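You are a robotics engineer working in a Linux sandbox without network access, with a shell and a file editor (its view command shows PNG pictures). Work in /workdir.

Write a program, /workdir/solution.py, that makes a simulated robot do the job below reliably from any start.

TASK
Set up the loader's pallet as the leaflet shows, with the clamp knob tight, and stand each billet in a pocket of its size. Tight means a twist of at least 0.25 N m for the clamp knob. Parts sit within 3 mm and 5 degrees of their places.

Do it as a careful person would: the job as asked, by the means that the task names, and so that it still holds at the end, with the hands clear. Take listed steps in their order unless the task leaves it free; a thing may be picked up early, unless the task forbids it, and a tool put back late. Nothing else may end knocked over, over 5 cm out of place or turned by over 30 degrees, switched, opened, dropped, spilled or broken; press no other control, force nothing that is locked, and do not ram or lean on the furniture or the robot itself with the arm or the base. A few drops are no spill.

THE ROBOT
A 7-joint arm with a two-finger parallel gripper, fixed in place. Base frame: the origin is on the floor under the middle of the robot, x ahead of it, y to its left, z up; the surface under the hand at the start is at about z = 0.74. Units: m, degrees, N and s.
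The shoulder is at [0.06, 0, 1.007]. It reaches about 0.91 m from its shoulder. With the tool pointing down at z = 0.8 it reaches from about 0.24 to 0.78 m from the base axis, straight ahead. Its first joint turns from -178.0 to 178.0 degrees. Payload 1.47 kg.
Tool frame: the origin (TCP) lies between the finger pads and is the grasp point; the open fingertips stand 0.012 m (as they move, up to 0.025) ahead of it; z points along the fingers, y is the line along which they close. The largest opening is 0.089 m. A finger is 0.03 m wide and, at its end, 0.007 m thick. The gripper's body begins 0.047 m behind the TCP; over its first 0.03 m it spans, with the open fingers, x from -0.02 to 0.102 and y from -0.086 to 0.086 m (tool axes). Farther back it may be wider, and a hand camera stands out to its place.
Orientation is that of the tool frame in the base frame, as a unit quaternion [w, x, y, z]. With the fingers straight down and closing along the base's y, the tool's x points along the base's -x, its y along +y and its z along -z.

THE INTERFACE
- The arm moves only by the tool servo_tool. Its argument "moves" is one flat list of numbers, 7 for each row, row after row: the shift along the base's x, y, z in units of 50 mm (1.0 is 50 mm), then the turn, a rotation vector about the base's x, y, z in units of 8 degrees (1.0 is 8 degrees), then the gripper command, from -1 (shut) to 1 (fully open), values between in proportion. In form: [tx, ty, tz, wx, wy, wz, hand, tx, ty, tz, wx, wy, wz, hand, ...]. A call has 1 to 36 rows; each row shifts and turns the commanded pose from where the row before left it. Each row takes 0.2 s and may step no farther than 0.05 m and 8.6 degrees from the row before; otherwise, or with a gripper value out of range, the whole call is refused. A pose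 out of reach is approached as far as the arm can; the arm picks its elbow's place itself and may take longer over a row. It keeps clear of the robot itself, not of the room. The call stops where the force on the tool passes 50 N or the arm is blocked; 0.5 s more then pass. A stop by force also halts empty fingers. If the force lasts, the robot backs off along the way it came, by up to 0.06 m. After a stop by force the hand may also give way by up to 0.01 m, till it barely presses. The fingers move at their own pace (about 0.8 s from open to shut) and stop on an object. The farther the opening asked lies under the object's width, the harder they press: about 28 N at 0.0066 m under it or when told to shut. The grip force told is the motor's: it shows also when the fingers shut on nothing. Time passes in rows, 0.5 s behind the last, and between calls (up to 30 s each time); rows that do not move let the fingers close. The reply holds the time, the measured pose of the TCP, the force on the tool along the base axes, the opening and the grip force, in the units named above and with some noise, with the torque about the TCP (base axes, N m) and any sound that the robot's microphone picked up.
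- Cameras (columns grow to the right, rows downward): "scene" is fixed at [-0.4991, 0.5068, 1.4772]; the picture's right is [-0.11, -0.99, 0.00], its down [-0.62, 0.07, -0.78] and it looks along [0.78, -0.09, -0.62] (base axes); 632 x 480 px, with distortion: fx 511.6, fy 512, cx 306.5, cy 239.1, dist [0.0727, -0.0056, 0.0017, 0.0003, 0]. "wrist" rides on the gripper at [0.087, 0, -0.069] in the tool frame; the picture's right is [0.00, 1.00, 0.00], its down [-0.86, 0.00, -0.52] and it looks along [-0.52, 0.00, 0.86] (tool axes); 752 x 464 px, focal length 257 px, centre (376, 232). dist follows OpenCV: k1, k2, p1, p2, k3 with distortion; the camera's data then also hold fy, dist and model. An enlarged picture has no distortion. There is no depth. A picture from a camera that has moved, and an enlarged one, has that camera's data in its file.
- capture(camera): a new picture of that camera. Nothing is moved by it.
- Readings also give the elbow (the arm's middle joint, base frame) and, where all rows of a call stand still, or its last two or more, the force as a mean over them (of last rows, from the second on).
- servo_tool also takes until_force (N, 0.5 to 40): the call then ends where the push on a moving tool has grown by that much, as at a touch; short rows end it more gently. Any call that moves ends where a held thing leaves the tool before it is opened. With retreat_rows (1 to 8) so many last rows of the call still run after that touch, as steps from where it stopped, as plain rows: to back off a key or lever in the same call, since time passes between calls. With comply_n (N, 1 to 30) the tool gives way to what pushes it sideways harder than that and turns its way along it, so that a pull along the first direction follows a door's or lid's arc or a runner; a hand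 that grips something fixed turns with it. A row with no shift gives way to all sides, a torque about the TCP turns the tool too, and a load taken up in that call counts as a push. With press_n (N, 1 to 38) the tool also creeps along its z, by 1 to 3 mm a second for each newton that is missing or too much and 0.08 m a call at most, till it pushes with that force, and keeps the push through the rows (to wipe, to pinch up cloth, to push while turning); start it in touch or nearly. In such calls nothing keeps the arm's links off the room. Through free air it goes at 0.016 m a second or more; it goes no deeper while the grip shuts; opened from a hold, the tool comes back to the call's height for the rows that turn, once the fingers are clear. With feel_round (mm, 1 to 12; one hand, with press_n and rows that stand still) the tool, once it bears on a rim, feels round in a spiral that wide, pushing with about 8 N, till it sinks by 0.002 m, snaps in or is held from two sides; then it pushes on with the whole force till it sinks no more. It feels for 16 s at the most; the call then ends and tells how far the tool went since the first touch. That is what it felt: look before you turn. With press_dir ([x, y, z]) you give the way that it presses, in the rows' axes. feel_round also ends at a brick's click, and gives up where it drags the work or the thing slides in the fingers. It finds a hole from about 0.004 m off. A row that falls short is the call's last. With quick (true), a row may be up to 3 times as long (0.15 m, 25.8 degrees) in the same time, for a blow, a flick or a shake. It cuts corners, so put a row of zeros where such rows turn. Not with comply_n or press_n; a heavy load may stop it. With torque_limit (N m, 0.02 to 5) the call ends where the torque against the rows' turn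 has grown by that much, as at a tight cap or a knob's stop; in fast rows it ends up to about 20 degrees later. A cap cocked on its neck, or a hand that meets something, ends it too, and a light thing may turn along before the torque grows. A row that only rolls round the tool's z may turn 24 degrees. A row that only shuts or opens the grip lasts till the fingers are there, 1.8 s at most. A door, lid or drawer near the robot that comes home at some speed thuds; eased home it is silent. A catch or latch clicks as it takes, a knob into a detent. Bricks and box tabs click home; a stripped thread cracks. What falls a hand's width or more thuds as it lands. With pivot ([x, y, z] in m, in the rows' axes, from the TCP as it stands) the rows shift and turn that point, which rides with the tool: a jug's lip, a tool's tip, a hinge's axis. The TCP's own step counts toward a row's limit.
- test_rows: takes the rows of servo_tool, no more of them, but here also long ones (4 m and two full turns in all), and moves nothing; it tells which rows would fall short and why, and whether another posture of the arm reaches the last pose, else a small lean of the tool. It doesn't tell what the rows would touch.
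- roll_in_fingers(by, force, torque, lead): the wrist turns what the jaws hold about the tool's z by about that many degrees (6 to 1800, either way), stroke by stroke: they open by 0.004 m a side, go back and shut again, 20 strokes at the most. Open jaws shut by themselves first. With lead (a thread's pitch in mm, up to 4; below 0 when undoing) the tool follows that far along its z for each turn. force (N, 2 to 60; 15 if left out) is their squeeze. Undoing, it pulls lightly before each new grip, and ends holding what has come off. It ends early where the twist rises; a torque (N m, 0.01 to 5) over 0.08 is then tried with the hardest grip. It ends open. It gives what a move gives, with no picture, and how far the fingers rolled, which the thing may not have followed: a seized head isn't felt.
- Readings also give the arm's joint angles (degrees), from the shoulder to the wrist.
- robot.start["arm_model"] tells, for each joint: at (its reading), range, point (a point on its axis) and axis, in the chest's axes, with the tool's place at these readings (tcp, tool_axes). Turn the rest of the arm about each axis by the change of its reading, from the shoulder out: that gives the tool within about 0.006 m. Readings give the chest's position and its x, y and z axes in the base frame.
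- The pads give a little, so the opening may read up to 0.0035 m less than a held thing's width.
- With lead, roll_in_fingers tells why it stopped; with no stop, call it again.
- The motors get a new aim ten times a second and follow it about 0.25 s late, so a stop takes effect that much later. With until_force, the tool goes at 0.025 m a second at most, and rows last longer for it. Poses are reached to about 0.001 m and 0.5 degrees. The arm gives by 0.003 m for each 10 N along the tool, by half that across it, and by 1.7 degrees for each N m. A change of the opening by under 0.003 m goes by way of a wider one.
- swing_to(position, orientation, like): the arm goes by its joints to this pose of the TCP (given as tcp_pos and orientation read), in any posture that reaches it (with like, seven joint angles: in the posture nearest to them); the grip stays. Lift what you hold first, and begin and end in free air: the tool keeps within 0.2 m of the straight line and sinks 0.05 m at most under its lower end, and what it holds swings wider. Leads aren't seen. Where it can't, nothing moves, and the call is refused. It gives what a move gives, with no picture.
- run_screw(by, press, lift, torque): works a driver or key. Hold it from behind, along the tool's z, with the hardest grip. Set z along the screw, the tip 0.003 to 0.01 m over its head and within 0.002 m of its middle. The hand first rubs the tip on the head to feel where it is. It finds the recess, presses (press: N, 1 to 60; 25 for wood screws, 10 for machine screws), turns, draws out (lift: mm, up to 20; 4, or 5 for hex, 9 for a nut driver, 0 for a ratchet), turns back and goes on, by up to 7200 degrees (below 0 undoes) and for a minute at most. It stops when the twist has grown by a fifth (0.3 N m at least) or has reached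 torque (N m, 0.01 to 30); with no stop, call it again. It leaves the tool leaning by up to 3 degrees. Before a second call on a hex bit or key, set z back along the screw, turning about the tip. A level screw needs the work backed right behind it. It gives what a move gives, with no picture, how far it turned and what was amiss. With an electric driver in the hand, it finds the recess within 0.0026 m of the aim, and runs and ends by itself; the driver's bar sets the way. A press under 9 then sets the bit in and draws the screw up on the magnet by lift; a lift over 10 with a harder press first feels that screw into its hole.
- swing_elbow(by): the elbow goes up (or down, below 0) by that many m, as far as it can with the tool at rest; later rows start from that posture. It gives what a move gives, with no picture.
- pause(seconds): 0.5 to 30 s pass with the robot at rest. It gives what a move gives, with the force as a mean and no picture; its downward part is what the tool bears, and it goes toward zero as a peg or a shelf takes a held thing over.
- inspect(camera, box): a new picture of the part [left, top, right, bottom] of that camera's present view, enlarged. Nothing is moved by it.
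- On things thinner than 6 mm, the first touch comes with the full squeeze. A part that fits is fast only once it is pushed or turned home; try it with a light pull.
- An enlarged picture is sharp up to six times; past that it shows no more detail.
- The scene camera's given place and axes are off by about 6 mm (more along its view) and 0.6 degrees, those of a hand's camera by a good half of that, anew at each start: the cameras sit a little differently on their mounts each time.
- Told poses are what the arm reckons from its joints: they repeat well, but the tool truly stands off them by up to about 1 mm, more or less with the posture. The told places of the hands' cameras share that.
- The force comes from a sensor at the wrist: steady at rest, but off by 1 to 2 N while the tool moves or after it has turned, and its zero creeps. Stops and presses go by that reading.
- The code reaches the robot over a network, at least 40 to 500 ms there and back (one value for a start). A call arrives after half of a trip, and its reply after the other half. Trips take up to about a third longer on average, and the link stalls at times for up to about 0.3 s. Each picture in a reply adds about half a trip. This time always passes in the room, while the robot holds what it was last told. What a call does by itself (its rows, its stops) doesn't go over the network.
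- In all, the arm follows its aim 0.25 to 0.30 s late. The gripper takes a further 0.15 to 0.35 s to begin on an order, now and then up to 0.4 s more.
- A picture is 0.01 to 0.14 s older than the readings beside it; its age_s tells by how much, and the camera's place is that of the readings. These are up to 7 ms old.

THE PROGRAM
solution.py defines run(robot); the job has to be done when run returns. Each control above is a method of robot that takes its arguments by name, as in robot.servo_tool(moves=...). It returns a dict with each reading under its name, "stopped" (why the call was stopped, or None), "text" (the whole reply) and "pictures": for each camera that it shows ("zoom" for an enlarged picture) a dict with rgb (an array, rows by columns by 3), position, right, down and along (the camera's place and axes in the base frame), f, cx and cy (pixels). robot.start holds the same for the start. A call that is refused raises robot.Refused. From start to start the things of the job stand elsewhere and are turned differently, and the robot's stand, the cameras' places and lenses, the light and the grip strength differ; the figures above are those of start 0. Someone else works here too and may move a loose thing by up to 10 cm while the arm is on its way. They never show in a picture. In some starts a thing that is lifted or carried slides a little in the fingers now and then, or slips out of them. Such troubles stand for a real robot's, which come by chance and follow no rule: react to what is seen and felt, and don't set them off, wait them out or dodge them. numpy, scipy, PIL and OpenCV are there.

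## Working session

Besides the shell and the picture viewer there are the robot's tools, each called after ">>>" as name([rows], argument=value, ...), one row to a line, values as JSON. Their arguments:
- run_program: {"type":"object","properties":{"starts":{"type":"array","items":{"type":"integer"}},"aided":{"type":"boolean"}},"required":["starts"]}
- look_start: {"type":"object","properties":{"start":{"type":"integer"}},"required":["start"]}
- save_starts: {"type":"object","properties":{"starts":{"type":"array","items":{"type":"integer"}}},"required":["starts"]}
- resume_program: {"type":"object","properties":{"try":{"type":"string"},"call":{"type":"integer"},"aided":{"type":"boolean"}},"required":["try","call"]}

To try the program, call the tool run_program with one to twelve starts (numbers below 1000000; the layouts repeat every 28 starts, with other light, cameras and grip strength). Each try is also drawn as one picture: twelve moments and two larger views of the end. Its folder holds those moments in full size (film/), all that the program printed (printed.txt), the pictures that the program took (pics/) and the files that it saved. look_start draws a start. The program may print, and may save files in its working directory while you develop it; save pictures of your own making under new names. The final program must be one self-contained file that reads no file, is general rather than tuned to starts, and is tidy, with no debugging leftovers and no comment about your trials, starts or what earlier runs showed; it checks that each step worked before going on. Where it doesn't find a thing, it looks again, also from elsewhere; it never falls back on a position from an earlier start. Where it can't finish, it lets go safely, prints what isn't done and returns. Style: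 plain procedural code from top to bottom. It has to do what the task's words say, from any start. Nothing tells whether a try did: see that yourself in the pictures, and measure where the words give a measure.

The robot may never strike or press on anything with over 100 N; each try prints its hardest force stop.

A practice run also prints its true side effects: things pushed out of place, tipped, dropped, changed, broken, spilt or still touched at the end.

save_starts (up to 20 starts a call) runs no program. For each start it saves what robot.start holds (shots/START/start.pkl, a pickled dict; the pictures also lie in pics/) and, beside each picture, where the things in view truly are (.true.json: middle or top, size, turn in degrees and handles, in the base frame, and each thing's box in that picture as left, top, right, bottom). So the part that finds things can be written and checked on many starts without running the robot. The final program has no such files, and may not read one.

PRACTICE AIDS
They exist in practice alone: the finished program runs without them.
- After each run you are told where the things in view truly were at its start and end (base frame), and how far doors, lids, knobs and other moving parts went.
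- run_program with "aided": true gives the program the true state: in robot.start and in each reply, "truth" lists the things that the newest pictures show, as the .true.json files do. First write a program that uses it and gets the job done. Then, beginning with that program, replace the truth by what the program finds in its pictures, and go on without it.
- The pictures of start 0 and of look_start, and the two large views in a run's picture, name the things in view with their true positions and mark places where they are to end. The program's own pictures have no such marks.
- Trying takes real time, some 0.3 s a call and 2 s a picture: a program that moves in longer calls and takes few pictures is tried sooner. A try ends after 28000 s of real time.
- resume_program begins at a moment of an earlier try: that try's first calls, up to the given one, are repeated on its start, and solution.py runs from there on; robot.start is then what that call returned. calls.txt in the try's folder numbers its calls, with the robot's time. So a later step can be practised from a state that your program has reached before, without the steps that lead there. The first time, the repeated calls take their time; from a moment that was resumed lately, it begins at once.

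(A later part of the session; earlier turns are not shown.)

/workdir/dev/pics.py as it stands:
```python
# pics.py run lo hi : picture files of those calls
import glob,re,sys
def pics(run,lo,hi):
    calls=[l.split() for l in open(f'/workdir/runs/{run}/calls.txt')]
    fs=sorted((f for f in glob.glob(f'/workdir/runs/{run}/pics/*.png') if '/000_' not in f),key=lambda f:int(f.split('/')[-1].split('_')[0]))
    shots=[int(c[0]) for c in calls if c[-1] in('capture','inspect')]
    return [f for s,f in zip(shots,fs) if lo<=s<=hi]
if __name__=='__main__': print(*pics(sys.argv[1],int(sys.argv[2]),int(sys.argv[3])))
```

```bash
cd /workdir; grep -v "HOME\|hanging" runs/029_start69/log.txt | cut -c1-190 | head -110
```

```text
[23 47] calibrated [-1.77 -1.97 -3.4 ] [-0.14 -0.07  0.  ] [351.34 561.36 758.21] -45.07
[23 47] plate 0 0.81 [-354.76  -26.11    0.  ] 0.00
[27 63] examine [-156. -144.   14.] [('post', 0.65, 0.0), ('post', 0.25, 0.0), ('post', 0.17, 1.0), ('post', 0.16, 0.0)] []
[27 63] parts plate0.81 brass0.85 brass0.82 brass0.82 steel0.77 brass0.77 steel0.76 steel0.74 steel0.74 post0.69 knob0.68 post0.60 post0.65 missing []
[27 63] STEP 0 post go 1 [73.7, 29.4, 11.3, 96.3, -7.0, 55.1, -34.4]
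[27 63] plans post 8 2.71 [-6.02 -0.    0.  ] 14.00 [ 0.  0. 19.]
[31 68]   seen post 0.88 [0.37 0.53 0.  ]
[34 74]   seen post 0.81 [0.31 0.3  0.  ]
[37 80]   shut 17.80 24.70 [-0.1  0.4  0.5]
[42 87]   pallet 0.95 [0.35] [0.11 0.59] 0.00
[44 90]   in hand 0.75 [-0.04  0.51 -0.23] [-0.    0.46 -0.  ]
[48 98]   lowered gently [-0.08  0.07  6.33] [-0.4 -0.2 -0.4] [-0.05 -0.07  0.01]
[49 102]   lowered harder [ 0.02  0.27 -0.17] [ 0.3 -0.4  0.2] [ 0.    0.04 -0.01]
[53 106]   check post 0.76 [0.28 1.15 1.11] 0.76
[53 106] STEP 1 post go 1 [71.6, 52.7, 4.0, 55.4, -3.0, 72.5, 0.0]
[53 106] plans post 8 2.10 [ 1.22 -0.    0.  ] 14.00 [ 0.  0. 19.]
[57 111]   seen post 0.89 [0.5 0.6 0. ]
[60 118]   seen post 0.83 [-0.03 -0.14  0.  ]
[63 123]   shut 17.80 24.30 [-0.3  0.3 -0.1]
[65 126] LOST post 0.00 [0.32 0.43 0.84]
[79 148] examine [  72. -316.   14.] [] ['post']
[83 161] examine [ 132. -240.   14.] [('post', 0.15, 0.0), ('post', 0.15, 0.0), ('post', 0.11, 0.0), ('post', 0.11, 0.0)] ['post']
[87 174] examine [  24. -140.   14.] [('post', 0.17, 0.0), ('post', 0.15, 0.0), ('post', 0.14, 1.0), ('post', 0.13, 1.0)] ['post']
[87 174] parts plate0.81 brass0.85 brass0.82 brass0.82 steel0.77 brass0.77 steel0.76 steel0.74 steel0.74 knob0.68 post0.65 missing ['post']
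[109 221] examine [-296.   -0.   19.] [('post', 0.15, 0.0), ('post', 0.14, 0.0), ('post', 0.14, 0.0), ('post', 0.12, 0.0)] ['post']
[113 236] examine [ 144. -104.   14.] [('post', 0.69, 0.0), ('post', 0.22, 0.0), ('post', 0.16, 1.0), ('post', 0.15, 1.0)] []
[113 236] parts plate0.81 brass0.85 brass0.82 brass0.82 steel0.77 brass0.77 steel0.76 steel0.74 steel0.74 knob0.68 post0.65 post0.69 missing []
[113 236] STEP 2 post go 1 [53.4, 15.7, -1.8, 116.2, 0.5, 47.9, -39.3]
[113 236] plans post 0
[113 236] ASIDE post [ 360. -150.   18.] [0. 0. 1.]
[113 236] plans post 0
[113 236] ASIDE post [ 360. -120.    9.] [ 0.87 -0.5   0.  ]
[113 236] plans knob 8 2.44 [ 2.75 -0.    0.  ] 14.00 [ 0.    0.   21.03]
[113 236] ASIDE knob [ 360. -150.   11.] [0. 0. 1.]
[117 244]   seen knob 0.91 [0.8  0.71 0.  ]
[120 251]   seen knob 0.87 [ 0.08 -0.02  0.  ]
[123 256]   shut 39.50 25.00 [-0.2  0.   0.1]
[129 267]   in hand 0.90 [ 0.8   0.38 -0.87] [0.03 0.11 0.22]
[133 274]   lowered gently [-0.09 -0.5   0.05] [0.2 0.5 0.6] [-0.08  0.04  0.  ]
[136 279] STEP 1 post go 2 [42.3, 11.0, -18.3, 123.2, 4.9, 46.3, -11.7]
[136 279] plans post 0
[136 279] ASIDE post [ 180. -150.   18.] [0. 0. 1.]
[136 279] plans post 0
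[136 279] ASIDE post [ 180. -150.    9.] [-0.5  -0.87  0.  ]
[136 279] plans post 6 7.00 [48.87 34.2  39.17] 14.00 [-7.23  0.   23.42]
[136 279] ASIDE post [-210. -150.   18.] [0. 0. 1.]
[140 288]   seen post 0.76 [ 0.3  -0.05  0.  ]
[143 295]   seen post 0.69 [0.05 0.36 0.  ]
[146 300]   shut 17.50 24.30 [0.6 0.  0.1]
[152 311]   in hand 0.63 [-1.74  0.73  0.76] [-0.    2.38 -0.  ]
[156 318]   lowered gently [-0.69  0.18  0.48] [-0.3  0.2  0.3] [-0.01 -0.04  0.  ]
[159 323] STEP 2 post go 2 [114.8, 50.0, -21.5, 69.7, -20.4, 80.3, -60.1]
[159 323] plans post 8 2.11 [ 3.49 -0.    0.  ] 14.00 [ 0.  0. 19.]
[161 325]   elbow [104.5, 48.4, -4.7, 68.9, -32.3, 83.8, -54.4]
[164 329]   seen post 0.81 [ 1.11 -1.31  0.  ]
[167 336]   seen post 0.85 [0.11 0.13 0.  ]
[170 341]   shut 17.80 24.60 [-0.3  0.   0.1]
[175 349]   pallet 0.97 [0.3] [0.27 0.01] 0.00
[177 353]   in hand 0.71 [-0.54  0.66  0.21] [ 0.    0.64 -0.  ]
[181 361]   lowered gently [-0.21 -0.08 -0.52] [-0.1 -0.9  0. ] [-0.07 -0.05  0.01]
[185 366]   check post 0.86 [-0.21  0.27 -0.01] 0.58
[185 366] STEP 1 post go 3 [67.4, 25.4, -19.3, 102.3, 9.7, 54.7, -1.2]
[185 366] plans post 0
[185 366] ASIDE post [ 180. -150.   18.] [0. 0. 1.]
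[185 366] plans post 0
[185 366] ASIDE post [ 180. -150.    9.] [0.5  0.87 0.  ]
[193 384]   pallet 0.81 [0.62 0.48 0.61] [-0.13 -0.41] -0.07
[198 394] examine [139.09  45.15  25.6 ] [('post', 0.16, 1.0), ('post', 0.15, 0.0), ('post', 0.14, 0.0), ('post', 0.14, 0.0), ('post', 0.13, 1.0)] ['post']
[208 414] examine [184. -20.  14.] [('post', 0.14, 0.0), ('post', 0.11, 0.0), ('post', 0.11, 1.0), ('post', 0.1, 0.0)] ['post']
[212 428] examine [ 120. -152.   14.] [('post', 0.12, 1.0)] ['post']
[216 442] examine [208. 120.  14.] [('post', 0.14, 1.0), ('post', 0.12, 0.0), ('post', 0.12, 0.0), ('post', 0.1, 1.0)] ['post']
[216 442] parts plate0.81 brass0.85 brass0.82 brass0.82 steel0.77 brass0.77 steel0.76 steel0.74 steel0.74 knob0.68 missing ['post']
[238 488] examine [-292.   -4.   19.] [('post', 0.14, 0.0), ('post', 0.14, 0.0), ('post', 0.14, 0.0), ('post', 0.12, 0.0)] ['post']
[242 502] examine [ 164. -100.   14.] [('post', 0.7, 0.0), ('post', 0.23, 0.0), ('post', 0.16, 0.0), ('post', 0.14, 1.0)] []
[242 502] parts plate0.81 brass0.85 brass0.82 brass0.82 steel0.77 brass0.77 steel0.76 steel0.74 steel0.74 knob0.68 post0.70 missing []
[242 502] STEP 1 post go 7 [48.4, 16.2, 1.0, 115.5, -0.6, 48.0, -38.5]
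[242 502] plans post 0
[242 502] ASIDE post [ 180. -150.   18.] [0. 0. 1.]
[242 502] plans post 0
[242 502] ASIDE post [ 180. -150.    9.] [0.5  0.87 0.  ]
[250 520]   pallet 0.79 [0.6  0.63 0.59] [-0.04 -0.15] 0.00
[255 529] examine [139.16  45.02  25.6 ] [('post', 0.15, 0.0), ('post', 0.15, 1.0), ('post', 0.14, 0.0), ('post', 0.13, 1.0), ('post', 0.13, 0.0)] ['post']
[265 549] examine [396.  84.  14.] [('post', 0.14, 1.0), ('post', 0.14, 1.0), ('post', 0.09, 1.0)] ['post']
[269 561] examine [148. -96.  14.] [('post', 0.69, 0.0), ('post', 0.23, 0.0), ('post', 0.16, 1.0), ('post', 0.13, 1.0)] []
[269 561] parts plate0.81 brass0.85 brass0.82 brass0.82 steel0.77 brass0.77 steel0.76 steel0.74 steel0.74 knob0.68 post0.69 missing []
[269 561] STEP 1 post go 11 [43.3, 17.7, 8.3, 113.6, -3.6, 49.1, -36.1]
[269 561] plans post 0
[269 561] ASIDE post [ 180. -150.   18.] [0. 0. 1.]
[269 561] plans post 0
[269 561] ASIDE post [ 180. -150.    9.] [0.5  0.87 0.  ]
```

```bash
cd /workdir; wc -l dev/s*.py solution.py; python dev/pics.py 029_start69 105 115
```

```text
   158 dev/s0_head.py
   221 dev/s1_pictures.py
   106 dev/s2_find.py
   240 dev/s3_parts.py
   298 dev/s4_motion.py
   176 dev/s5_survey.py
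   158 dev/s6_plan.py
   324 dev/s7_handle.py
   219 dev/s9_run.py
  1900 dev/sol.py
  1900 solution.py
  5700 total
/workdir/runs/029_start69/pics/130_wrist.png /workdir/runs/029_start69/pics/133_zoom.png /workdir/runs/029_start69/pics/135_zoom.png /workdir/runs/029_start69/pics/138_zoom.png /workdir/runs/029_start69/pics/140_zoom.png
```

```bash
cd /workdir; cat dev/s0_head.py dev/s6_plan.py
```

```text
"""Set up the loader's pallet: posts, grid plate, clamp knob, steel billets, brass billets.

Things are found by fitting their known outlines to the edges in the pictures. The wrist
camera is first calibrated on the three yellow rings of the pallet base. Lengths are in
metres and angles in degrees; a pose is a pair (position, rotation matrix).
"""
import itertools

import cv2
import numpy as np
from scipy.optimize import least_squares
from scipy.spatial.transform import Rotation

MM = 0.001
UP = np.array([0.0, 0.0, 1.0])

# ---------------------------------------------------------------- the robot

SHOULDER = np.array([0.06, 0.0, 1.007])
NOMINAL_TABLE = 0.74
MAX_OPENING = 0.089
UPSIDE_DOWN = np.diag([1.0, -1.0, -1.0])
CAMERA_AT = np.array([0.087, 0.0, -0.070])
CAMERA_AXES = np.array([[0.0, 1.0, 0.0], [-0.8556, 0.0, -0.5176], [-0.5176, 0.0, 0.8556]])

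# ---------------------------------------------------------------- the kit

# Round parts about their middle, in mm: solids (radius, from, to) and rims (radius, height).
ROUND = {
    "steel": {"solids": [(20, -21.3, 21.3), (18.8, -22.5, 22.5)],
              "rims": [(18.8, 22.5), (20, 21.3), (20, -21.3), (18.8, -22.5)]},
    "brass": {"solids": [(15, -21.3, 21.3), (13.8, -22.5, 22.5)],
              "rims": [(13.8, 22.5), (15, 21.3), (15, -21.3), (13.8, -22.5)]},
    "post": {"solids": [(9, -9, 9), (5, -17, 17), (4, -18, 18)],
             "rims": [(4, 18), (5, 17), (9, 9), (9, -9), (5, -17), (4, -18)]},
    "knob": {"solids": [(19.3, -4, 10.5), (10.8, -11, 11)],
             "rims": [(19.3, 10.5), (19.3, -4), (6, 11), (10.8, -11)]},
}
COUNT = {"post": 3, "knob": 1, "steel": 4, "brass": 4}
# The stretch of each part's axis along which the fingers can hold it, in mm, and its weight in N.
GRIP = {"post": (-9, 9), "plate": (5, 25), "knob": (-4, 10), "steel": (-21, 21), "brass": (-21, 21)}
WEIGHT = {"post": 0.5, "plate": 4.0, "knob": 0.5, "steel": 4.3, "brass": 2.6}

# The base about the middle of its top; the plate about the middle of its underside.
BASE_SIZE = np.array([330, 156, 16.6]) * MM
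BUSHES = np.array([[-139, 0, 0], [139, 45, 0], [139, -45, 0]]) * MM
RING_RADII = (9.55 * MM, 12.65 * MM)
STUD_TOP = 58.4 * MM
PLATE_SIZE = np.array([302, 130, 5]) * MM
PLATE_SEAT = 18 * MM
HUB_RADIUS = 14.5 * MM
HUB_TOP = 25 * MM
THREAD_START = 9 * MM
THREAD_PITCH = 1.25
POCKET_SIDE = {"steel": 41.6 * MM, "brass": 31.6 * MM}
POCKETS = {kind: np.array([[x, y, 0] for x in (-48, 48, -103, 103)]) * MM
           for kind, y in (("steel", 33), ("brass", -36))}
HOLDER_SIZE = np.array([118, 31, 20]) * MM
LEAFLET_SIZE = np.array([420, 134, 265]) * MM

# Everything learnt during one run: the last reading, the camera's mount, the things' places.
S = {}


# ---------------------------------------------------------------- geometry

def turn(vector):
    """Rotation matrices for rotation vectors in degrees."""
    return Rotation.from_rotvec(vector, degrees=True).as_matrix()


def turn_z(angle):
    return turn(np.multiply.outer(angle, UP))


def turn_of(matrix):
    return Rotation.from_matrix(matrix).as_rotvec(degrees=True)


def heading(vector):
    return np.degrees(np.arctan2(vector[..., 1], vector[..., 0]))


def unit(vector):
    return vector / np.maximum(np.linalg.norm(vector, axis=-1, keepdims=True), 1e-9)


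def flat_distance(a, b):
    return np.linalg.norm((a - b)[..., :2], axis=-1)


def angle_between(a, b):
    return np.degrees(np.arccos(np.clip(np.sum(a * b, axis=-1), -1, 1)))


def shortest_turn(a, b):
    """The smallest rotation vector that takes direction a to direction b."""
    return unit(np.cross(a, b)) * angle_between(a, b)[..., None]


def to_world(pose, points):
    return pose[0] + np.asarray(points) @ pose[1].T


def to_local(pose, points):
    return (np.asarray(points) - pose[0]) @ pose[1]


def compose(a, b):
    return to_world(a, b[0]), a[1] @ b[1]


def inverse(pose):
    return -pose[0] @ pose[1], pose[1].T


def shifted(pose, shift):
    return pose[0] + shift, pose[1]


def above(pose, height):
    return shifted(pose, height * UP)


def box_corners(low, high):
    return np.array(list(itertools.product(*zip(low, high))), float)


def radius_of(kind):
    return HUB_RADIUS if kind == "plate" else ROUND[kind]["solids"][0][0] * MM


def half_length(kind):
    """How far a standing part's origin is above what it stands on."""
    return 0.0 if kind == "plate" else ROUND[kind]["solids"][-1][2] * MM


def tip_length(opening):
    """How far the fingertips stand ahead of the TCP; they swing forward as they close."""
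    return np.sqrt(0.055 ** 2 - ((opening - 0.018) / 2) ** 2) - 0.030


def hand_pieces(opening):
    """The hand as convex pieces, each given by eight corners in the tool frame."""
    tip, pad = tip_length(opening), opening / 2
    # Distance behind the tip, thickness beyond the pad and half width of a finger.
    levels = np.array([(0, 7, 15), (37, 13, 15), (58, 41, 16), (85, 43, 16)]) * MM
    pieces = [np.array([(x * half, side * (pad + y * thick), tip - back)
                        for x in (-1, 1) for y in (0, 1) for back, thick, half in levels[k:k + 2]])
              for side in (-1, 1) for k in range(3)]
    pieces.append(box_corners((-0.021, -0.055, -0.077), (0.021, 0.055, -0.047)))
    pieces.append(box_corners((-0.036, -0.056, -0.160), (0.036, 0.056, -0.077)))
    pieces.append(box_corners((-0.066, -0.020, -0.160), (-0.036, 0.020, -0.085)))
    pieces.append(box_corners((0.036, -0.023, -0.135), (0.106, 0.023, -0.058)))
    pieces.append(box_corners((-0.050, -0.050, -0.300), (0.050, 0.050, -0.160)))
    return pieces


# ---------------------------------------------------------------- planning grasps

SPINS = turn_z(np.arange(0, 360, 15))
HOVER_HEIGHT = 0.1


def grip_pose(kind, pitch, aside, along):
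    """A part's pose in the tool frame, pitched about the line on which the fingers close.

    The point that far along its axis (mm) lies that far aside from the fingertips' middle.
    """
    rotation = turn([0, pitch, 0]) @ UPSIDE_DOWN
    return (aside * MM, 0, tip_length(2 * radius_of(kind))) - along * MM * rotation[:, 2], rotation


def grips(part, target):
    """Poses in the fingers that could take a part to a target, each with a cost, the cheapest first."""
    kind = part["kind"]
    low, high = GRIP[kind]
    tilts = [angle_between(pose[1][:, 2], UP) for pose in (part["pose"], target)]
    if min(tilts) > 60 and max(tilts) < 120:
        poses = [shifted(grip_pose(kind, pitch, aside, 0), -min(radius_of(kind) - rise * MM, 0.02) * UP)
                 for pitch in (90, -90) for aside in range(-16, 17, 4) for rise in (2.8, 4.5, 6)]
    else:
        steep = max(tilts) - min(tilts) > 60
        pitches = np.array((32, 38, 45, 52, 58, -32, -38, -45, -52, -58) if steep
                           else (0, 12, 24, 35, 45, -12, -24, -35, -45))
        if kind == "knob" and max(tilts) > 120:
            pitches += 180
        asides = np.arange(-12, 13, 1.5 if steep else 3)
        alongs = np.arange(low + 1, high, 1 if high < 12 and steep else 2)
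        poses = [grip_pose(kind, *values) for values in itertools.product(pitches, asides, alongs)]
    line, options = np.arange(low + 0.25, high, 0.5), []
    for position, rotation in poses:
        x, _, z = (position / MM + np.outer(line, rotation[:, 2])).T
        touching = (np.abs(x) < 14.5) & (np.abs(z + 18.5 - tip_length(2 * radius_of(kind)) / MM) < 18)
        if touching.sum() >= 11:
            cost = 60 / min(touching.sum(), 30) + 0.15 * abs(x[touching].mean())
            cost += 0.05 * np.degrees(np.arcsin(abs(rotation[0, 2])))
            if max(tilts) > 60:
                cost += 0.1 * WEIGHT[kind] * abs(line[touching].mean())
            options.append((cost, (position, rotation)))
    return sorted(options, key=lambda option: option[0])


def finger_points(kind, gap):
    """The hand open by a gap round a part, together with its fingertips once shut."""
    width = 2 * radius_of(kind)
    return np.vstack([hand_points(width + gap)] + [skin(piece, 8 * MM) for piece in hand_pieces(width)[0:4:3]])


def holding_poses(pose, in_hand, points, solids, margin=1.8 * MM):
    """The tool poses that hold a part at a pose, all round its axis, and what each costs."""
    rotations = pose[1] @ SPINS @ in_hand[1].T
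    positions = pose[0] - rotations @ in_hand[0]
    poses, costs = list(zip(positions, rotations)), np.full(len(SPINS), np.inf)
    raised = positions + max(S["table"] + HOVER_HEIGHT - pose[0][2], 0) * UP
    tips = points[points[:, 2] > points[:, 2].max() - 3 * MM]
    usable = np.flatnonzero((np.abs(rotations[:, 2, 1]) < 0.4) & (rotations[:, 2, 2] < -0.45)
                            & (positions[:, 2] + (rotations[:, 2] @ points.T).min(axis=1) > S["table"] + margin))
    for test in (lambda k: clearances([poses[n] for n in k], tips, solids) > margin,
                 lambda k: within_reach((positions[k], rotations[k])) & within_reach((raised[k], rotations[k])),
                 lambda k: clearances([poses[n] for n in k], points, solids) > margin):
        usable = usable[test(usable)] if len(usable) else usable
    if len(usable):
        room = clearances([shifted(poses[k], 7 * MM * UP) for k in usable], points, solids)
        roll, outward, _ = stance((positions[usable], rotations[usable]))
        costs[usable] = (0.6 * np.maximum(8.5 - room / MM, 0) + 0.005 * np.abs(roll)
                         + 0.04 * np.maximum(outward - 35, 0)
                         + 50 * np.maximum(stretch((positions[usable], rotations[usable])) - 0.6, 0))
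    return poses, costs


def plan_grasps(part, target):
    """Tool poses, with finger gaps, that take a part so that it can be set down at a target; the best first."""
    kind, solids = part["kind"], obstacles(part)
    # The plate is taken by its hub, so its own slab is in the fingers' way.
    own = solids_of(kind, part["pose"])[:1] if kind == "plate" else []
    ends = [part["pose"]]
    if kind not in ("plate", "knob") and not upright(part):
        ends.append((part["pose"][0], part["pose"][1] @ UPSIDE_DOWN))
    gaps = [(14 * MM, 0, finger_points(kind, 14 * MM)), (8 * MM, 2, finger_points(kind, 8 * MM))]
    plans = []
    for cost, in_hand in grips(part, target):
        if len(plans) > 5 and cost + 1 > plans[0][0]:
            break
        setting = None
        for end, (gap, extra, points) in itertools.product(ends, gaps):
            poses, taking = holding_poses(end, in_hand, points, solids + own)
            if setting is None and np.isfinite(taking).any():
                setting = holding_poses(target, in_hand, gaps[1][2], solids, 2.6 * MM)[1]
                # The plate keeps its turn in the fingers, and shows best with its length across the picture.
                setting = setting + np.abs(SPINS[:, 0, 0]) if kind == "plate" else setting.min()
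            if setting is not None:
                totals = cost + extra + taking + setting
                plans += [(totals[k], poses[k], gap) for k in np.argsort(totals)[:4] if np.isfinite(totals[k])]
        plans.sort(key=lambda plan: plan[0])
    log("plans", kind, len(plans), *([plans[0][0], stance(plans[0][1]), plans[0][2]*1000, to_local(plans[0][1], part["pose"][0]) * 1000] if plans else []))  #D
    return [plan[1:] for plan in plans[:12]]


def plan_setting(part, target):
    """Tool poses that set the held part down at a target, or just above it; the best first."""
    kind = part["kind"]
    poses, costs = holding_poses(shifted(target, (5 if kind == "post" else 2) * MM * UP), S["in_hand"],
                                 finger_points(kind, 8 * MM), obstacles(part))
    if kind == "plate":
        return poses[:1]
    costs += 0.004 * np.abs(stance(tool())[0] - [stance(pose)[0] for pose in poses])
    return [poses[k] for k in np.argsort(costs) if np.isfinite(costs[k])]


def free_spot(part, rotations, *holds):
    """A pose on bare bench, turned in one of the given ways, where those holds on the part have room."""
    kind, solids = part["kind"], obstacles(part)
    spots = plane_grid(np.zeros(3), 0.42, 0.03).reshape(-1, 3)
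    spots = to_world(S["bench"], spots[np.abs(spots[:, 1]) < (0.07 if kind == "plate" else 0.16)])
    rise = half_length(kind) if abs(rotations[0][2, 2]) > 0.5 else radius_of(kind)
    poses = [(spot + rise * UP, rotation) for spot in spots for rotation in rotations]
    outline, points = part_points(kind), finger_points(kind, 14 * MM)
    room = distance_to(solids, np.array([to_world(pose, outline) for pose in poses])).min(axis=1)
    places = np.array([pose[0] for pose in poses])
    costs = (-100 * np.minimum(room, 0.05) + 99 * (room < 0.008) + 2 * flat_distance(places, part["pose"][0])
             + 50 * np.maximum(np.abs(flat_distance(places, SHOULDER) - 0.52) - 0.12, 0))
    best, best_cost = None, np.inf
    for k in np.argsort(costs)[:60 * len(rotations)]:
        cost = costs[k]
        for in_hand in holds:
            cost += min(holding_poses(poses[k], in_hand, points, solids)[1].min(), 20) if cost < best_cost else 0
        if cost < best_cost:
            best, best_cost = poses[k], cost
    return best


def standing_spot(part, in_hand=None):
    """A free place where the part can stand the right way up, and be taken again from above."""
    kind = part["kind"]
    rotations = turn_z(np.arange(45, 360, 45)) @ S["base"][1] if kind == "plate" else [np.eye(3)]
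    return free_spot(part, rotations, in_hand or grip_pose(kind, 0, 0, GRIP[kind][0] + 4))


def better_places(part):
    """Places that bring a part a stage nearer to standing upright in easy reach, the best first.

    A quarter turn takes a grasp that leans one way and a release that leans the other way.
    """
    kind = part["kind"]
    leaning = grip_pose(kind, 38, 4, GRIP[kind][0] + 8)
    if kind == "knob" and part["pose"][1][2, 2] < -0.5:
        yield free_spot(part, resting_turns("knob", True)[::2], leaning, grip_pose(kind, 218, 6, 1))
        yield free_spot(part, [UPSIDE_DOWN], grip_pose(kind, 218, 6, 1))
    elif upright(part) or kind == "plate":
        yield standing_spot(part)
    else:
        yield standing_spot(part, leaning)
        yield free_spot(part, resting_turns("knob", True)[::2], leaning)
```

```bash
cd /workdir; cat dev/s4_motion.py dev/s9_run.py
```

```text
# ---------------------------------------------------------------- clearance and reach

def solid_box(pose, low, high):
    low, high = np.array(low), np.array(high)
    return to_world(pose, (low + high) / 2), pose[1], (high - low) / 2


def solid_cylinder(pose, radius, low, high):
    return to_world(pose, (low + high) / 2 * UP), pose[1], np.array([radius, (high - low) / 2])


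def solids_of(kind, pose):
    if kind == "plate":
        return [solid_box(pose, PLATE_SIZE * (-0.5, -0.5, 0), PLATE_SIZE * (0.5, 0.5, 1)),
                solid_cylinder(pose, HUB_RADIUS, 0, HUB_TOP)]
    return [solid_cylinder(pose, *np.multiply(solid, MM)) for solid in ROUND[kind]["solids"]]


def obstacles(without=None):
    """Boxes and cylinders for all that is known to be on the bench, but for one part."""
    solids = [solid_box(S["base"], BASE_SIZE * (-0.5, -0.5, -1), BASE_SIZE * (0.5, 0.5, 0)),
              solid_cylinder(S["base"], 4 * MM, 0, STUD_TOP)]
    if S["leaflet"] is not None:
        width, run, height = LEAFLET_SIZE
        sheet = compose(S["leaflet"], (np.zeros(3), turn([np.degrees(np.arctan2(height, run)), 0, 0])))
        half = width / 2 + 8 * MM
        solids += [solid_box(sheet, (-half, -8 * MM, -0.04), (half, np.hypot(run, height) + 8 * MM, 8 * MM)),
                   solid_box(S["leaflet"], (-half, run / 2, 0), (half, 0.2, height / 2))]
    if S["holder"] is not None:
        solids += [solid_box(S["holder"], HOLDER_SIZE * (-0.5, -0.5, 0), HOLDER_SIZE * (0.5, 0.5, 1)),
                   solid_box(S["holder"], (-0.079, -0.012, 0), (0.079, 0.012, 0.003)),
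                   solid_box(S["holder"], (-0.074, -0.005, 0), (0.074, 0.005, 0.007))]
    for part in S["parts"]:
        if part is not without:
            solids += solids_of(part["kind"], part["pose"])
    return solids


def distance_to(solids, points):
    """The distance of each point from the nearest solid, below zero inside."""
    nearest = np.full(points.shape[:-1], 1.0)
    low, high = points.reshape(-1, 3).min(axis=0), points.reshape(-1, 3).max(axis=0)
    for middle, rotation, half in solids:
        if np.linalg.norm(middle - np.clip(middle, low, high)) > np.linalg.norm(half) + 0.05:
            continue
        local = np.abs((points - middle) @ rotation)
        if len(half) == 2:
            local = np.stack([np.hypot(local[..., 0], local[..., 1]), local[..., 2]], axis=-1)
        local -= half
        nearest = np.minimum(nearest, np.linalg.norm(np.maximum(local, 0), axis=-1) + np.minimum(local.max(axis=-1), 0))
    return nearest


def skin(corners, step):
    """Points on the faces of a piece with eight corners."""
    corners = corners.reshape(2, 2, 2, 3)
    counts = [int(np.linalg.norm(np.diff(corners, axis=k), axis=-1).max() / step) + 2 for k in range(3)]
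    shares = np.array(list(itertools.product(*(np.linspace(0, 1, n) for n in counts))))
    shares = shares[((shares == 0) | (shares == 1)).any(axis=1)]
    a, b, c = (np.column_stack([1 - shares[:, k], shares[:, k]]) for k in range(3))
    return np.einsum("ni,nj,nk,ijkl->nl", a, b, c, corners)


def hand_points(opening):
    steps = np.array([8, 14, 20] * 2 + [25, 30, 30, 25, 45]) * MM
    return np.vstack([skin(piece, step) for piece, step in zip(hand_pieces(opening), steps)])


def part_points(kind):
    if kind == "plate":
        return skin(box_corners(PLATE_SIZE * (-0.5, -0.5, 0), PLATE_SIZE * (0.5, 0.5, 1)), 12 * MM)
    return np.vstack([np.column_stack([circle(radius), np.full(16, z)]) * MM
                      for radius, low, high in ROUND[kind]["solids"] for z in (low, (low + high) / 2, high)])


def clearances(poses, points, solids):
    """For each tool pose, how near its points come to the solids or to the bench."""
    cloud = np.array([to_world(pose, points) for pose in poses])
    return np.minimum(distance_to(solids, cloud), cloud[..., 2] - S["table"]).min(axis=1)


def tool_pose(position, roll, outward=0.0, sideways=0.0):
    """A tool pose by its stance: at zero roll the camera faces away from the robot."""
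    rotation = turn_z(heading(position - SHOULDER)) @ turn([sideways, -outward, 0]) @ turn_z(roll)
    return position, rotation @ UPSIDE_DOWN


def stance(pose):
    """Roll, outward lean and sideways lean of tool poses."""
    rotation = turn_z(-heading(pose[0] - SHOULDER)) @ pose[1] @ UPSIDE_DOWN
    lean = shortest_turn(UP, rotation[..., 2])
    return np.array([heading((turn(-lean) @ rotation)[..., 0]), -lean[..., 1], lean[..., 0]])


def stretch(pose):
    """The distance from shoulder to wrist that tool poses need; the straight arm has 0.649."""
    axis = pose[1][..., 2]
    flange = pose[0] - 0.247 * axis - SHOULDER
    outward = unit(flange * (1, 1, 0)) + 0.4 * UP
    across = outward - axis * np.sum(outward * axis, axis=-1, keepdims=True)
    return np.linalg.norm(flange - 0.076 * unit(across), axis=-1)


def within_reach(pose):
    return (stretch(pose) > 0.2) & (stretch(pose) < 0.638) & (np.abs(stance(pose)[0]) < 160)


# ---------------------------------------------------------------- moving

def log(*words):  #D
    print(f"[{S.get('calls', 0)} {S['reading']['t']:.0f}]", *[f"{w:.2f}" if isinstance(w, float) else w for w in words], file=open("log.txt", "a"))  #D
#D
#D
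def call(name, **arguments):
    """Use a control of the robot and keep its readings."""
    reply = getattr(S["robot"], name)(**arguments)
    if "tcp_pos" in reply:
        S["reading"] = reply
        extra = reply["text"].split("chest axes")[-1].split("\n")[1:]  #D
        extra = [e for e in extra if "changed by as much" not in e and not e.startswith(("fingers rolled", "strokes"))] + [e for e in reply["text"].split("\n") if "sound" in e or "heard" in e]  #D
        if extra and name != "test_rows": log("  !", name, extra)  #D
    S["calls"] = S.get("calls", 0) + 1  #D
    if "truth" in reply: S["truth"] = reply["truth"]  #D
    return reply


def tool():
    w, x, y, z = S["reading"]["orientation"]
    return np.array(S["reading"]["tcp_pos"]), Rotation.from_quat([x, y, z, w]).as_matrix()


def between(start, end, shares):
    """Poses on a straight line; the roll never passes the end of the last joint."""
    first, last = stance(start), stance(end)
    return [tool_pose(start[0] + share * (end[0] - start[0]), *(first + share * (last - first)))
            for share in shares]


def rows_through(poses):
    return np.array([[*(b[0] - a[0]) / 0.05, *turn_of(b[1] @ a[1].T) / 8, 2 * S["grip"] / MAX_OPENING - 1]
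                     for a, b in zip(poses, poses[1:])])


def rows_along(waypoints, pace):
    """Rows through the waypoints, easing in and out of each leg; pace 1 is the fastest."""
    rows = []
    for start, end in zip(waypoints, waypoints[1:]):
        count = max(1, int(np.linalg.norm(end[0] - start[0]) / 0.05 / pace))
        while True:
            steps = np.minimum(np.minimum(np.arange(count), np.arange(count)[::-1]) * 0.35 + 0.35, 1)
            leg = rows_through(between(start, end, np.r_[0, np.cumsum(steps) / steps.sum()]))
            shifts, turns = np.linalg.norm(leg[:, :3], axis=1), np.linalg.norm(leg[:, 3:6], axis=1)
            if shifts.max() <= 0.98 * pace and turns.max() <= 1.05:
                break
            count += 1
        rows += leg.tolist()
    return rows


def rest_rows(count):
    return [[0.0] * 6 + [2 * S["grip"] / MAX_OPENING - 1]] * count


def send(rows, **options):
    """Run rows; False if a call was stopped."""
    for first in range(0, len(rows), 36):
        if call("servo_tool", moves=np.ravel(rows[first:first + 36]).tolist(), **options)["stopped"]:
            return False
    return True


def arrived(goal, within=3 * MM):
    position, rotation = tool()
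    return np.linalg.norm(position - goal[0]) < within and np.linalg.norm(turn_of(rotation @ goal[1].T)) < 1.5


def move(*waypoints, pace=1.0, **options):
    """Go straight through the waypoints and come to rest; False if the arm did not get there."""
    done = send(rows_along([tool(), *waypoints], pace) + rest_rows(1), **options) and arrived(waypoints[-1])
    if not done: log("  MOVE SHORT", (tool()[0] - waypoints[-1][0]) * 1000, turn_of(tool()[1] @ waypoints[-1][1].T), stance(waypoints[-1]), stretch(waypoints[-1]), S["reading"]["joint angles"], S["reading"]["stopped"])  #D
    return done


def set_grip(opening):
    S["grip"] = float(np.clip(opening, 0, MAX_OPENING))
    send(rest_rows(1))


def reachable(waypoints):
    """Ask the robot whether it can go through the waypoints from where it is."""
    poses = [tool()]
    for end in waypoints:
        count = 1 + int(np.abs(stance(end) - stance(poses[-1])).max() / 45)
        poses += between(poses[-1], end, np.linspace(0, 1, count + 1)[1:])
    try:
        reply = call("test_rows", moves=rows_through(poses).ravel().tolist())
        if "would fall short" in reply: log("  UNREACHABLE", stance(waypoints[-1]), stretch(waypoints[-1]), reply["text"][:300])  #D
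        return "would fall short" not in reply
    except S["robot"].Refused:
        return True


def swing(goal):
    """Go to a high pose by the joints, into the plain posture with the elbow up."""
    x, y, z, w = Rotation.from_matrix(goal[1]).as_quat()
    like = [float(heading(goal[0] - SHOULDER)), 0, 0, 100, 0, 70, -float(stance(goal)[0])]
    try:
        call("swing_to", position=goal[0].tolist(), orientation=[w, x, y, z], like=like)
    except S["robot"].Refused:
        return False
    return arrived(goal)


def route(goal):
    """Waypoints to the goal that keep the hand, and what it holds, clear of everything."""
    start, solids = tool(), obstacles(S["held"])
    points = hand_points(max(S["reading"]["opening"], S["grip"]))
    if S["held"] is not None:
        # A held part may slide down in the fingers on the way.
        load = to_world(S["in_hand"], part_points(S["held"]["kind"]))
        points = np.vstack([points, load, load + (0, 0, 12 * MM)])
    wanted = min(12 * MM, clearances([start, goal], points, solids).min() - 2 * MM)
    best, best_room = [goal], -np.inf
    for rise, inward in ((None, 0), (0, 0), (0.015, 0), (0.03, 0), (0.045, 0), (0.08, 0),
                         (0, 0.06), (0.04, 0.12), (0.1, 0.15), (0.18, 0.15)):
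        way = [goal]
        if rise is not None:
            height = max(start[0][2], goal[0][2]) + rise
            way = [above(start, height - start[0][2]), above(goal, height - goal[0][2]), goal]
        if inward:
            middle = between(way[0], way[1], [0.5])[0]
            way.insert(1, shifted(middle, inward * unit((SHOULDER - middle[0]) * (1, 1, 0))))
        poses = [pose for a, b in zip([start] + way, way) for pose in between(a, b, np.linspace(0, 1, 30))]
        room = clearances(poses, points, solids).min() - sum(not 0.19 < stretch(pose) < 0.645 for pose in poses)
        if room >= wanted:
            return way
        if room > best_room:
            best, best_room = way, room
    return best


def raise_elbow():
    """The elbow drifts sideways as the hand rolls; put it back on top."""
    if abs(to_local((SHOULDER, turn_z(heading(tool()[0] - SHOULDER))), S["reading"]["elbow"])[1]) > 0.06:
        call("swing_elbow", by=0.1)
        log("  elbow", S["reading"]["joint angles"])  #D


def home():
    """A high pose between the robot and the pallet."""
    return tool_pose(SHOULDER + 0.45 * unit((S["base"][0] - SHOULDER) * (1, 1, 0)) + 0.06 * UP, 0, 20)


def go_home():
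    move(*route(home()))
    swing(home())
    log("  HOME", S["reading"]["joint angles"])  #D


def travel(goal, pace=1.0):
    """Go to a pose in free air; False if the arm did not get there."""
    # After a steep lean the wrist may have flipped over, which leaves the hand little roll.
    if S["held"] is None and abs(S["reading"]["joint angles"][4]) > 90:
        go_home()
    if S["held"] is None:
        raise_elbow()
    return move(*route(goal), pace=pace)


# ---------------------------------------------------------------- looking

def look():
    reply = call("capture", camera="wrist")
    return make_view(reply["pictures"]["wrist"], S["reading"]["opening"])


def look_closely(point, size):
    """An enlarged wrist picture, about that large around a point."""
    picture = S["first"]["wrist"]
    height, width = picture["rgb"].shape[:2]
    local = to_local(compose(compose(tool(), (CAMERA_AT, CAMERA_AXES.T)), S["mount"]), point)
    scale = picture["f"] / max(local[2], 0.03)
    half = np.clip(size / 2 * scale / height, 1 / 12, 1 / 2) * np.array([width, height])
    middle = np.clip((picture["cx"], picture["cy"]) + local[:2] * scale, half, (width, height) - half)
    reply = call("inspect", camera="wrist", box=[int(edge) for edge in np.r_[middle - half, middle + half]])
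    return make_view(reply["pictures"]["zoom"], S["reading"]["opening"])


def viewpoint(target, distance, roll, outward):
    """The tool pose that aims the camera at a target, leaning out further if reach needs it."""
    for lean in np.arange(outward, 60, 4):
        rotation = tool_pose(target, roll, lean)[1]
        pose = target - rotation @ (CAMERA_AT + distance * CAMERA_AXES[2]), rotation
        if stretch(pose) < 0.625:
            break
    return pose


# ---------------------------------------------------------------- the job

# The leaflet's steps: the part, its seat about the base's top and the heights at which it enters something.
STEPS = ([("post", bush + 9 * MM * UP, [9 * MM]) for bush in BUSHES]
         + [("plate", PLATE_SEAT * UP, [STUD_TOP - PLATE_SEAT, 9 * MM]),
            ("knob", (PLATE_SEAT + HUB_TOP + 11 * MM) * UP, [STUD_TOP - PLATE_SEAT - HUB_TOP])]
         + [(kind, pocket + 22.5 * MM * UP, [PLATE_SEAT + PLATE_SIZE[2]])
            for kind in POCKETS for pocket in POCKETS[kind]])
NAMES = {"post": "support post", "plate": "grid plate", "knob": "clamp knob",
         "steel": "steel billet", "brass": "brass billet"}


def seat_of(step):
    return compose(S["base"], (STEPS[step][1], np.eye(3)))


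def open_steps():
    return [step for step in range(len(STEPS)) if all(part.get("step") != step for part in S["parts"])]


def pallet_outline():
    """What shows of the pallet, and where: the plate once it is on, else the base's rings."""
    plates = [part for part in parts_of("plate") if "step" in part]
    return ("plate", plates[0]["pose"]) if plates else ("rings", S["base"])


def follow_pallet(views, guess, spread):
    """Measure the pallet, which can slide on the bench; False if it is not near the guess."""
    kind, known = pallet_outline()
    for view, part in itertools.product(views, S["parts"]):
        if part["kind"] in ROUND:
            pose = compose(tool(), S["in_hand"]) if part is S["held"] else part["pose"]
            paint(view["free"], view, to_world(pose, 1.05 * part_points(part["kind"])), 0)
    pose = fit(views, kind, guess, spread)[0]
    match, share = np.hstack([outline_match(view, kind, pose[0][None], pose[1][None], 0.4 * MM) for view in views])
    log("  pallet", float(match @ share / (share.sum() + 1e-6)), share, (pose[0] - known[0])[:2] * 1000, float(turn_of(pose[1] @ known[1].T)[2]))  #D
    if share.sum() < 0.08 or match @ share < 0.5 * share.sum():
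        return False
    S["base"] = compose(pose, compose(inverse(known), S["base"]))
    for part in S["parts"]:
        if "step" in part:
            part["pose"] = seat_of(part["step"])
    return True


def seat_shows(step):
    """Measure the pallet close to a step's seat; False if it does not show there."""
    known = pallet_outline()[1]
    view = look_closely(seat_of(step)[0] * (1, 1, 0) + known[0][2] * UP, 0.06 if STEPS[step][0] == "post" else 0.12)
    return follow_pallet([view], known, (1.2, 1.2, 0, 0, 0, 0))


def find_pallet():
    """Look from above for a pallet that does not show in its place."""
    kind, known = pallet_outline()
    views = [look() for roll_angle in (0, 50, -50) if travel(viewpoint(known[0], 0.33, roll_angle, 15))]
    for view in views:
        guess = find_base(view) if kind == "rings" else find_plate([view], known[0][2])
        if guess is not None and follow_pallet(views, above(guess, known[0][2] - guess[0][2]), (3, 3, 0, 0, 0, 1.5)):
            return


def gap_between(part, other):
    return distance_to(solids_of(other["kind"], other["pose"]), to_world(part["pose"], part_points(part["kind"]))).min()


def move_aside(part):
    """Take a part to a better place on the bench; False if there is no way to take it."""
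    for spot in better_places(part):
        plans = plan_grasps(part, spot)
        log("ASIDE", part["kind"], to_local(S["bench"], spot[0]) * 1000, spot[1][:, 2])  #D
        if plans:
            if pick_up(part, plans):
                put_aside(part, spot)
            return True
    return False


def make_way(step):
    """Move aside a loose part that lies where a step's part is to go; False if there is none."""
    kind = STEPS[step][0]
    heights = (0, -0.01, 0.02) if kind == "plate" else (0, 0.02)
    for other in loose_parts():
        if other["kind"] == kind and (kind not in POCKETS or upright(other)):
            continue
        gaps = [gap_between(other, {"kind": kind, "pose": above(seat_of(step), height)}) for height in heights]
        if min(gaps) < 2 * MM:
            return move_aside(other)
    return False


def confirm(part):
    """Look at an installed part from other sides; if it is not in its seat, find where it is."""
    views = []
    for roll_angle in (50, -50, 0):
        travel(viewpoint(part["pose"][0], 0.2, roll_angle, 0))
        views.append(look_at(part))
        if seen_at(part, part["pose"], views):
            return
    log("NOT SEATED", part["kind"])  #D
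    find_again([part])


def finish(part, step):
    """With the fingers round a part that is in its seat: tighten it if it is the knob, let go and check."""
    target = seat_of(step)
    if part["kind"] == "knob" and not screw_down(part, target):
        return unscrew(part, target)
    let_go(part, hover_height(part, target))
    part.update(pose=target, step=step)
    if not seen_at(part, part["pose"], [look_at(part)]):
        confirm(part)


def install(part, step):
    """Bring the held part into its seat, or else back to the bench."""
    carried = carry(part, seat_of(step))
    if carried and part["kind"] != "plate" and not seat_shows(step):
        find_pallet()
        carried = carry(part, seat_of(step))
    if carried and seat(part, seat_of(step), STEPS[step][2]):
        return finish(part, step)
    if holding(part):
        move(above(tool(), carry_height(part, compose(tool(), S["in_hand"]))), pace=0.4)
    put_aside(part, standing_spot(part, S["in_hand"]))


def work_on(step):
    """One go at a step: install a part for it, or else improve the situation."""
    kind, target = STEPS[step][0], seat_of(step)
    parts = sorted((part for part in loose_parts() if part["kind"] == kind),
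                   key=lambda part: flat_distance(part["pose"][0], target[0]) + (not upright(part))
                   + max(flat_distance(part["pose"][0], SHOULDER) - 0.7, 0) * 5)
    offset = parts[0]["pose"][0] - target[0] if parts else UP
    if np.linalg.norm(offset * (1, 1, 0.25 if kind == "knob" else 1)) < 2.8 * MM and upright(parts[0]):
        if reach_for(parts[0], plan_grasps(parts[0], target)):
            finish(parts[0], step)
        return
    if make_way(step):
        return
    for part in parts:
        plans = plan_grasps(part, target) if upright(part) else []
        if plans:
            if pick_up(part, plans):
                install(part, step)
            return
    # None can go straight to the seat: stand one in a better place, or take away what hems it in.
    for part in parts:
        around = [other for other in loose_parts() if other is not part and gap_between(part, other) < 0.04]
        if any(move_aside(thing) for thing in [part] + sorted(around, key=lambda other: gap_between(part, other))):
            return
    for part in parts:
        forget(part)


def check_pallet():
    """With the hand clear, see that the knob and the billets are all still in place."""
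    set_grip(MAX_OPENING)
    travel(viewpoint(S["base"][0], 0.3, 0, 26))
    view = look_closely(S["base"][0], 0.3)
    for part in [part for part in S["parts"] if part["kind"] not in ("post", "plate")]:
        log("  final", part["kind"], fit_resting([view], part, 0.8)[1])  #D
        if fit_resting([view], part, 0.8)[1] < 0.42:
            confirm(part)


def do_job():
    """Work through the steps in the leaflet's order, with several goes at each."""
    goes = [0] * len(STEPS)
    while open_steps():
        # A billet that will not go in does not hold up the others; any other step does.
        steps = [step for step in open_steps() if goes[step] < 10]
        if not steps or steps[0] != open_steps()[0] and STEPS[open_steps()[0]][0] not in POCKETS:
            return
        step = min((step for step in steps if STEPS[step][0] == STEPS[steps[0]][0]), key=lambda step: goes[step])
        if goes[step] > 2:
            go_home()
            find_pallet()
        goes[step] += 1
        if all(part["kind"] != STEPS[step][0] for part in loose_parts()):
            goes[step] += 3
            search(seat_of(step)[0])
        import pickle; pickle.dump({k: v for k, v in S.items() if k not in ("robot", "reading")}, open(f"state{S['calls']}.pkl", "wb"))  #D
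        log("STEP", step, STEPS[step][0], "go", goes[step], S["reading"]["joint angles"])  #D
        work_on(step)
        if not open_steps():
            check_pallet()


def withdraw():
    """Put down whatever is still held and take the hand clear."""
    if S["held"] is not None:
        lower(S["held"], above(tool(), S["table"] + 0.02 - tool()[0][2]), 5)
        let_go(S["held"], 0.05)
    move(above(tool(), max(0, S["table"] + 0.22 - tool()[0][2])))
    set_grip(MAX_OPENING)


def run(robot):
    np.set_printoptions(precision=2, suppress=True, linewidth=200)  #D
    S.clear()
    S.update(robot=robot, reading=robot.start, first=robot.start.get("pictures"), grip=MAX_OPENING, held=None, parts=[],
             mount=(np.zeros(3), np.eye(3)), table=NOMINAL_TABLE, leaflet=None, holder=None)
    if RESUME: import pickle; S.update(pickle.load(open(RESUME, "rb"))); do_job(); withdraw(); print(open_steps()); return  #D
    try:
        if survey():
            do_job()
        else:
            print("The pallet base was not found.")
    except (robot.Refused, ValueError, np.linalg.LinAlgError, cv2.error) as error:
        import traceback; traceback.print_exc()  #D
        print("The work was broken off:", error)
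    withdraw()
    if open_steps():
        print("Not done:", ", ".join(NAMES[STEPS[step][0]] for step in open_steps()))
    else:
        print("The pallet is set up.")
DROPS = {}  #D
RESUME = None  #D
```

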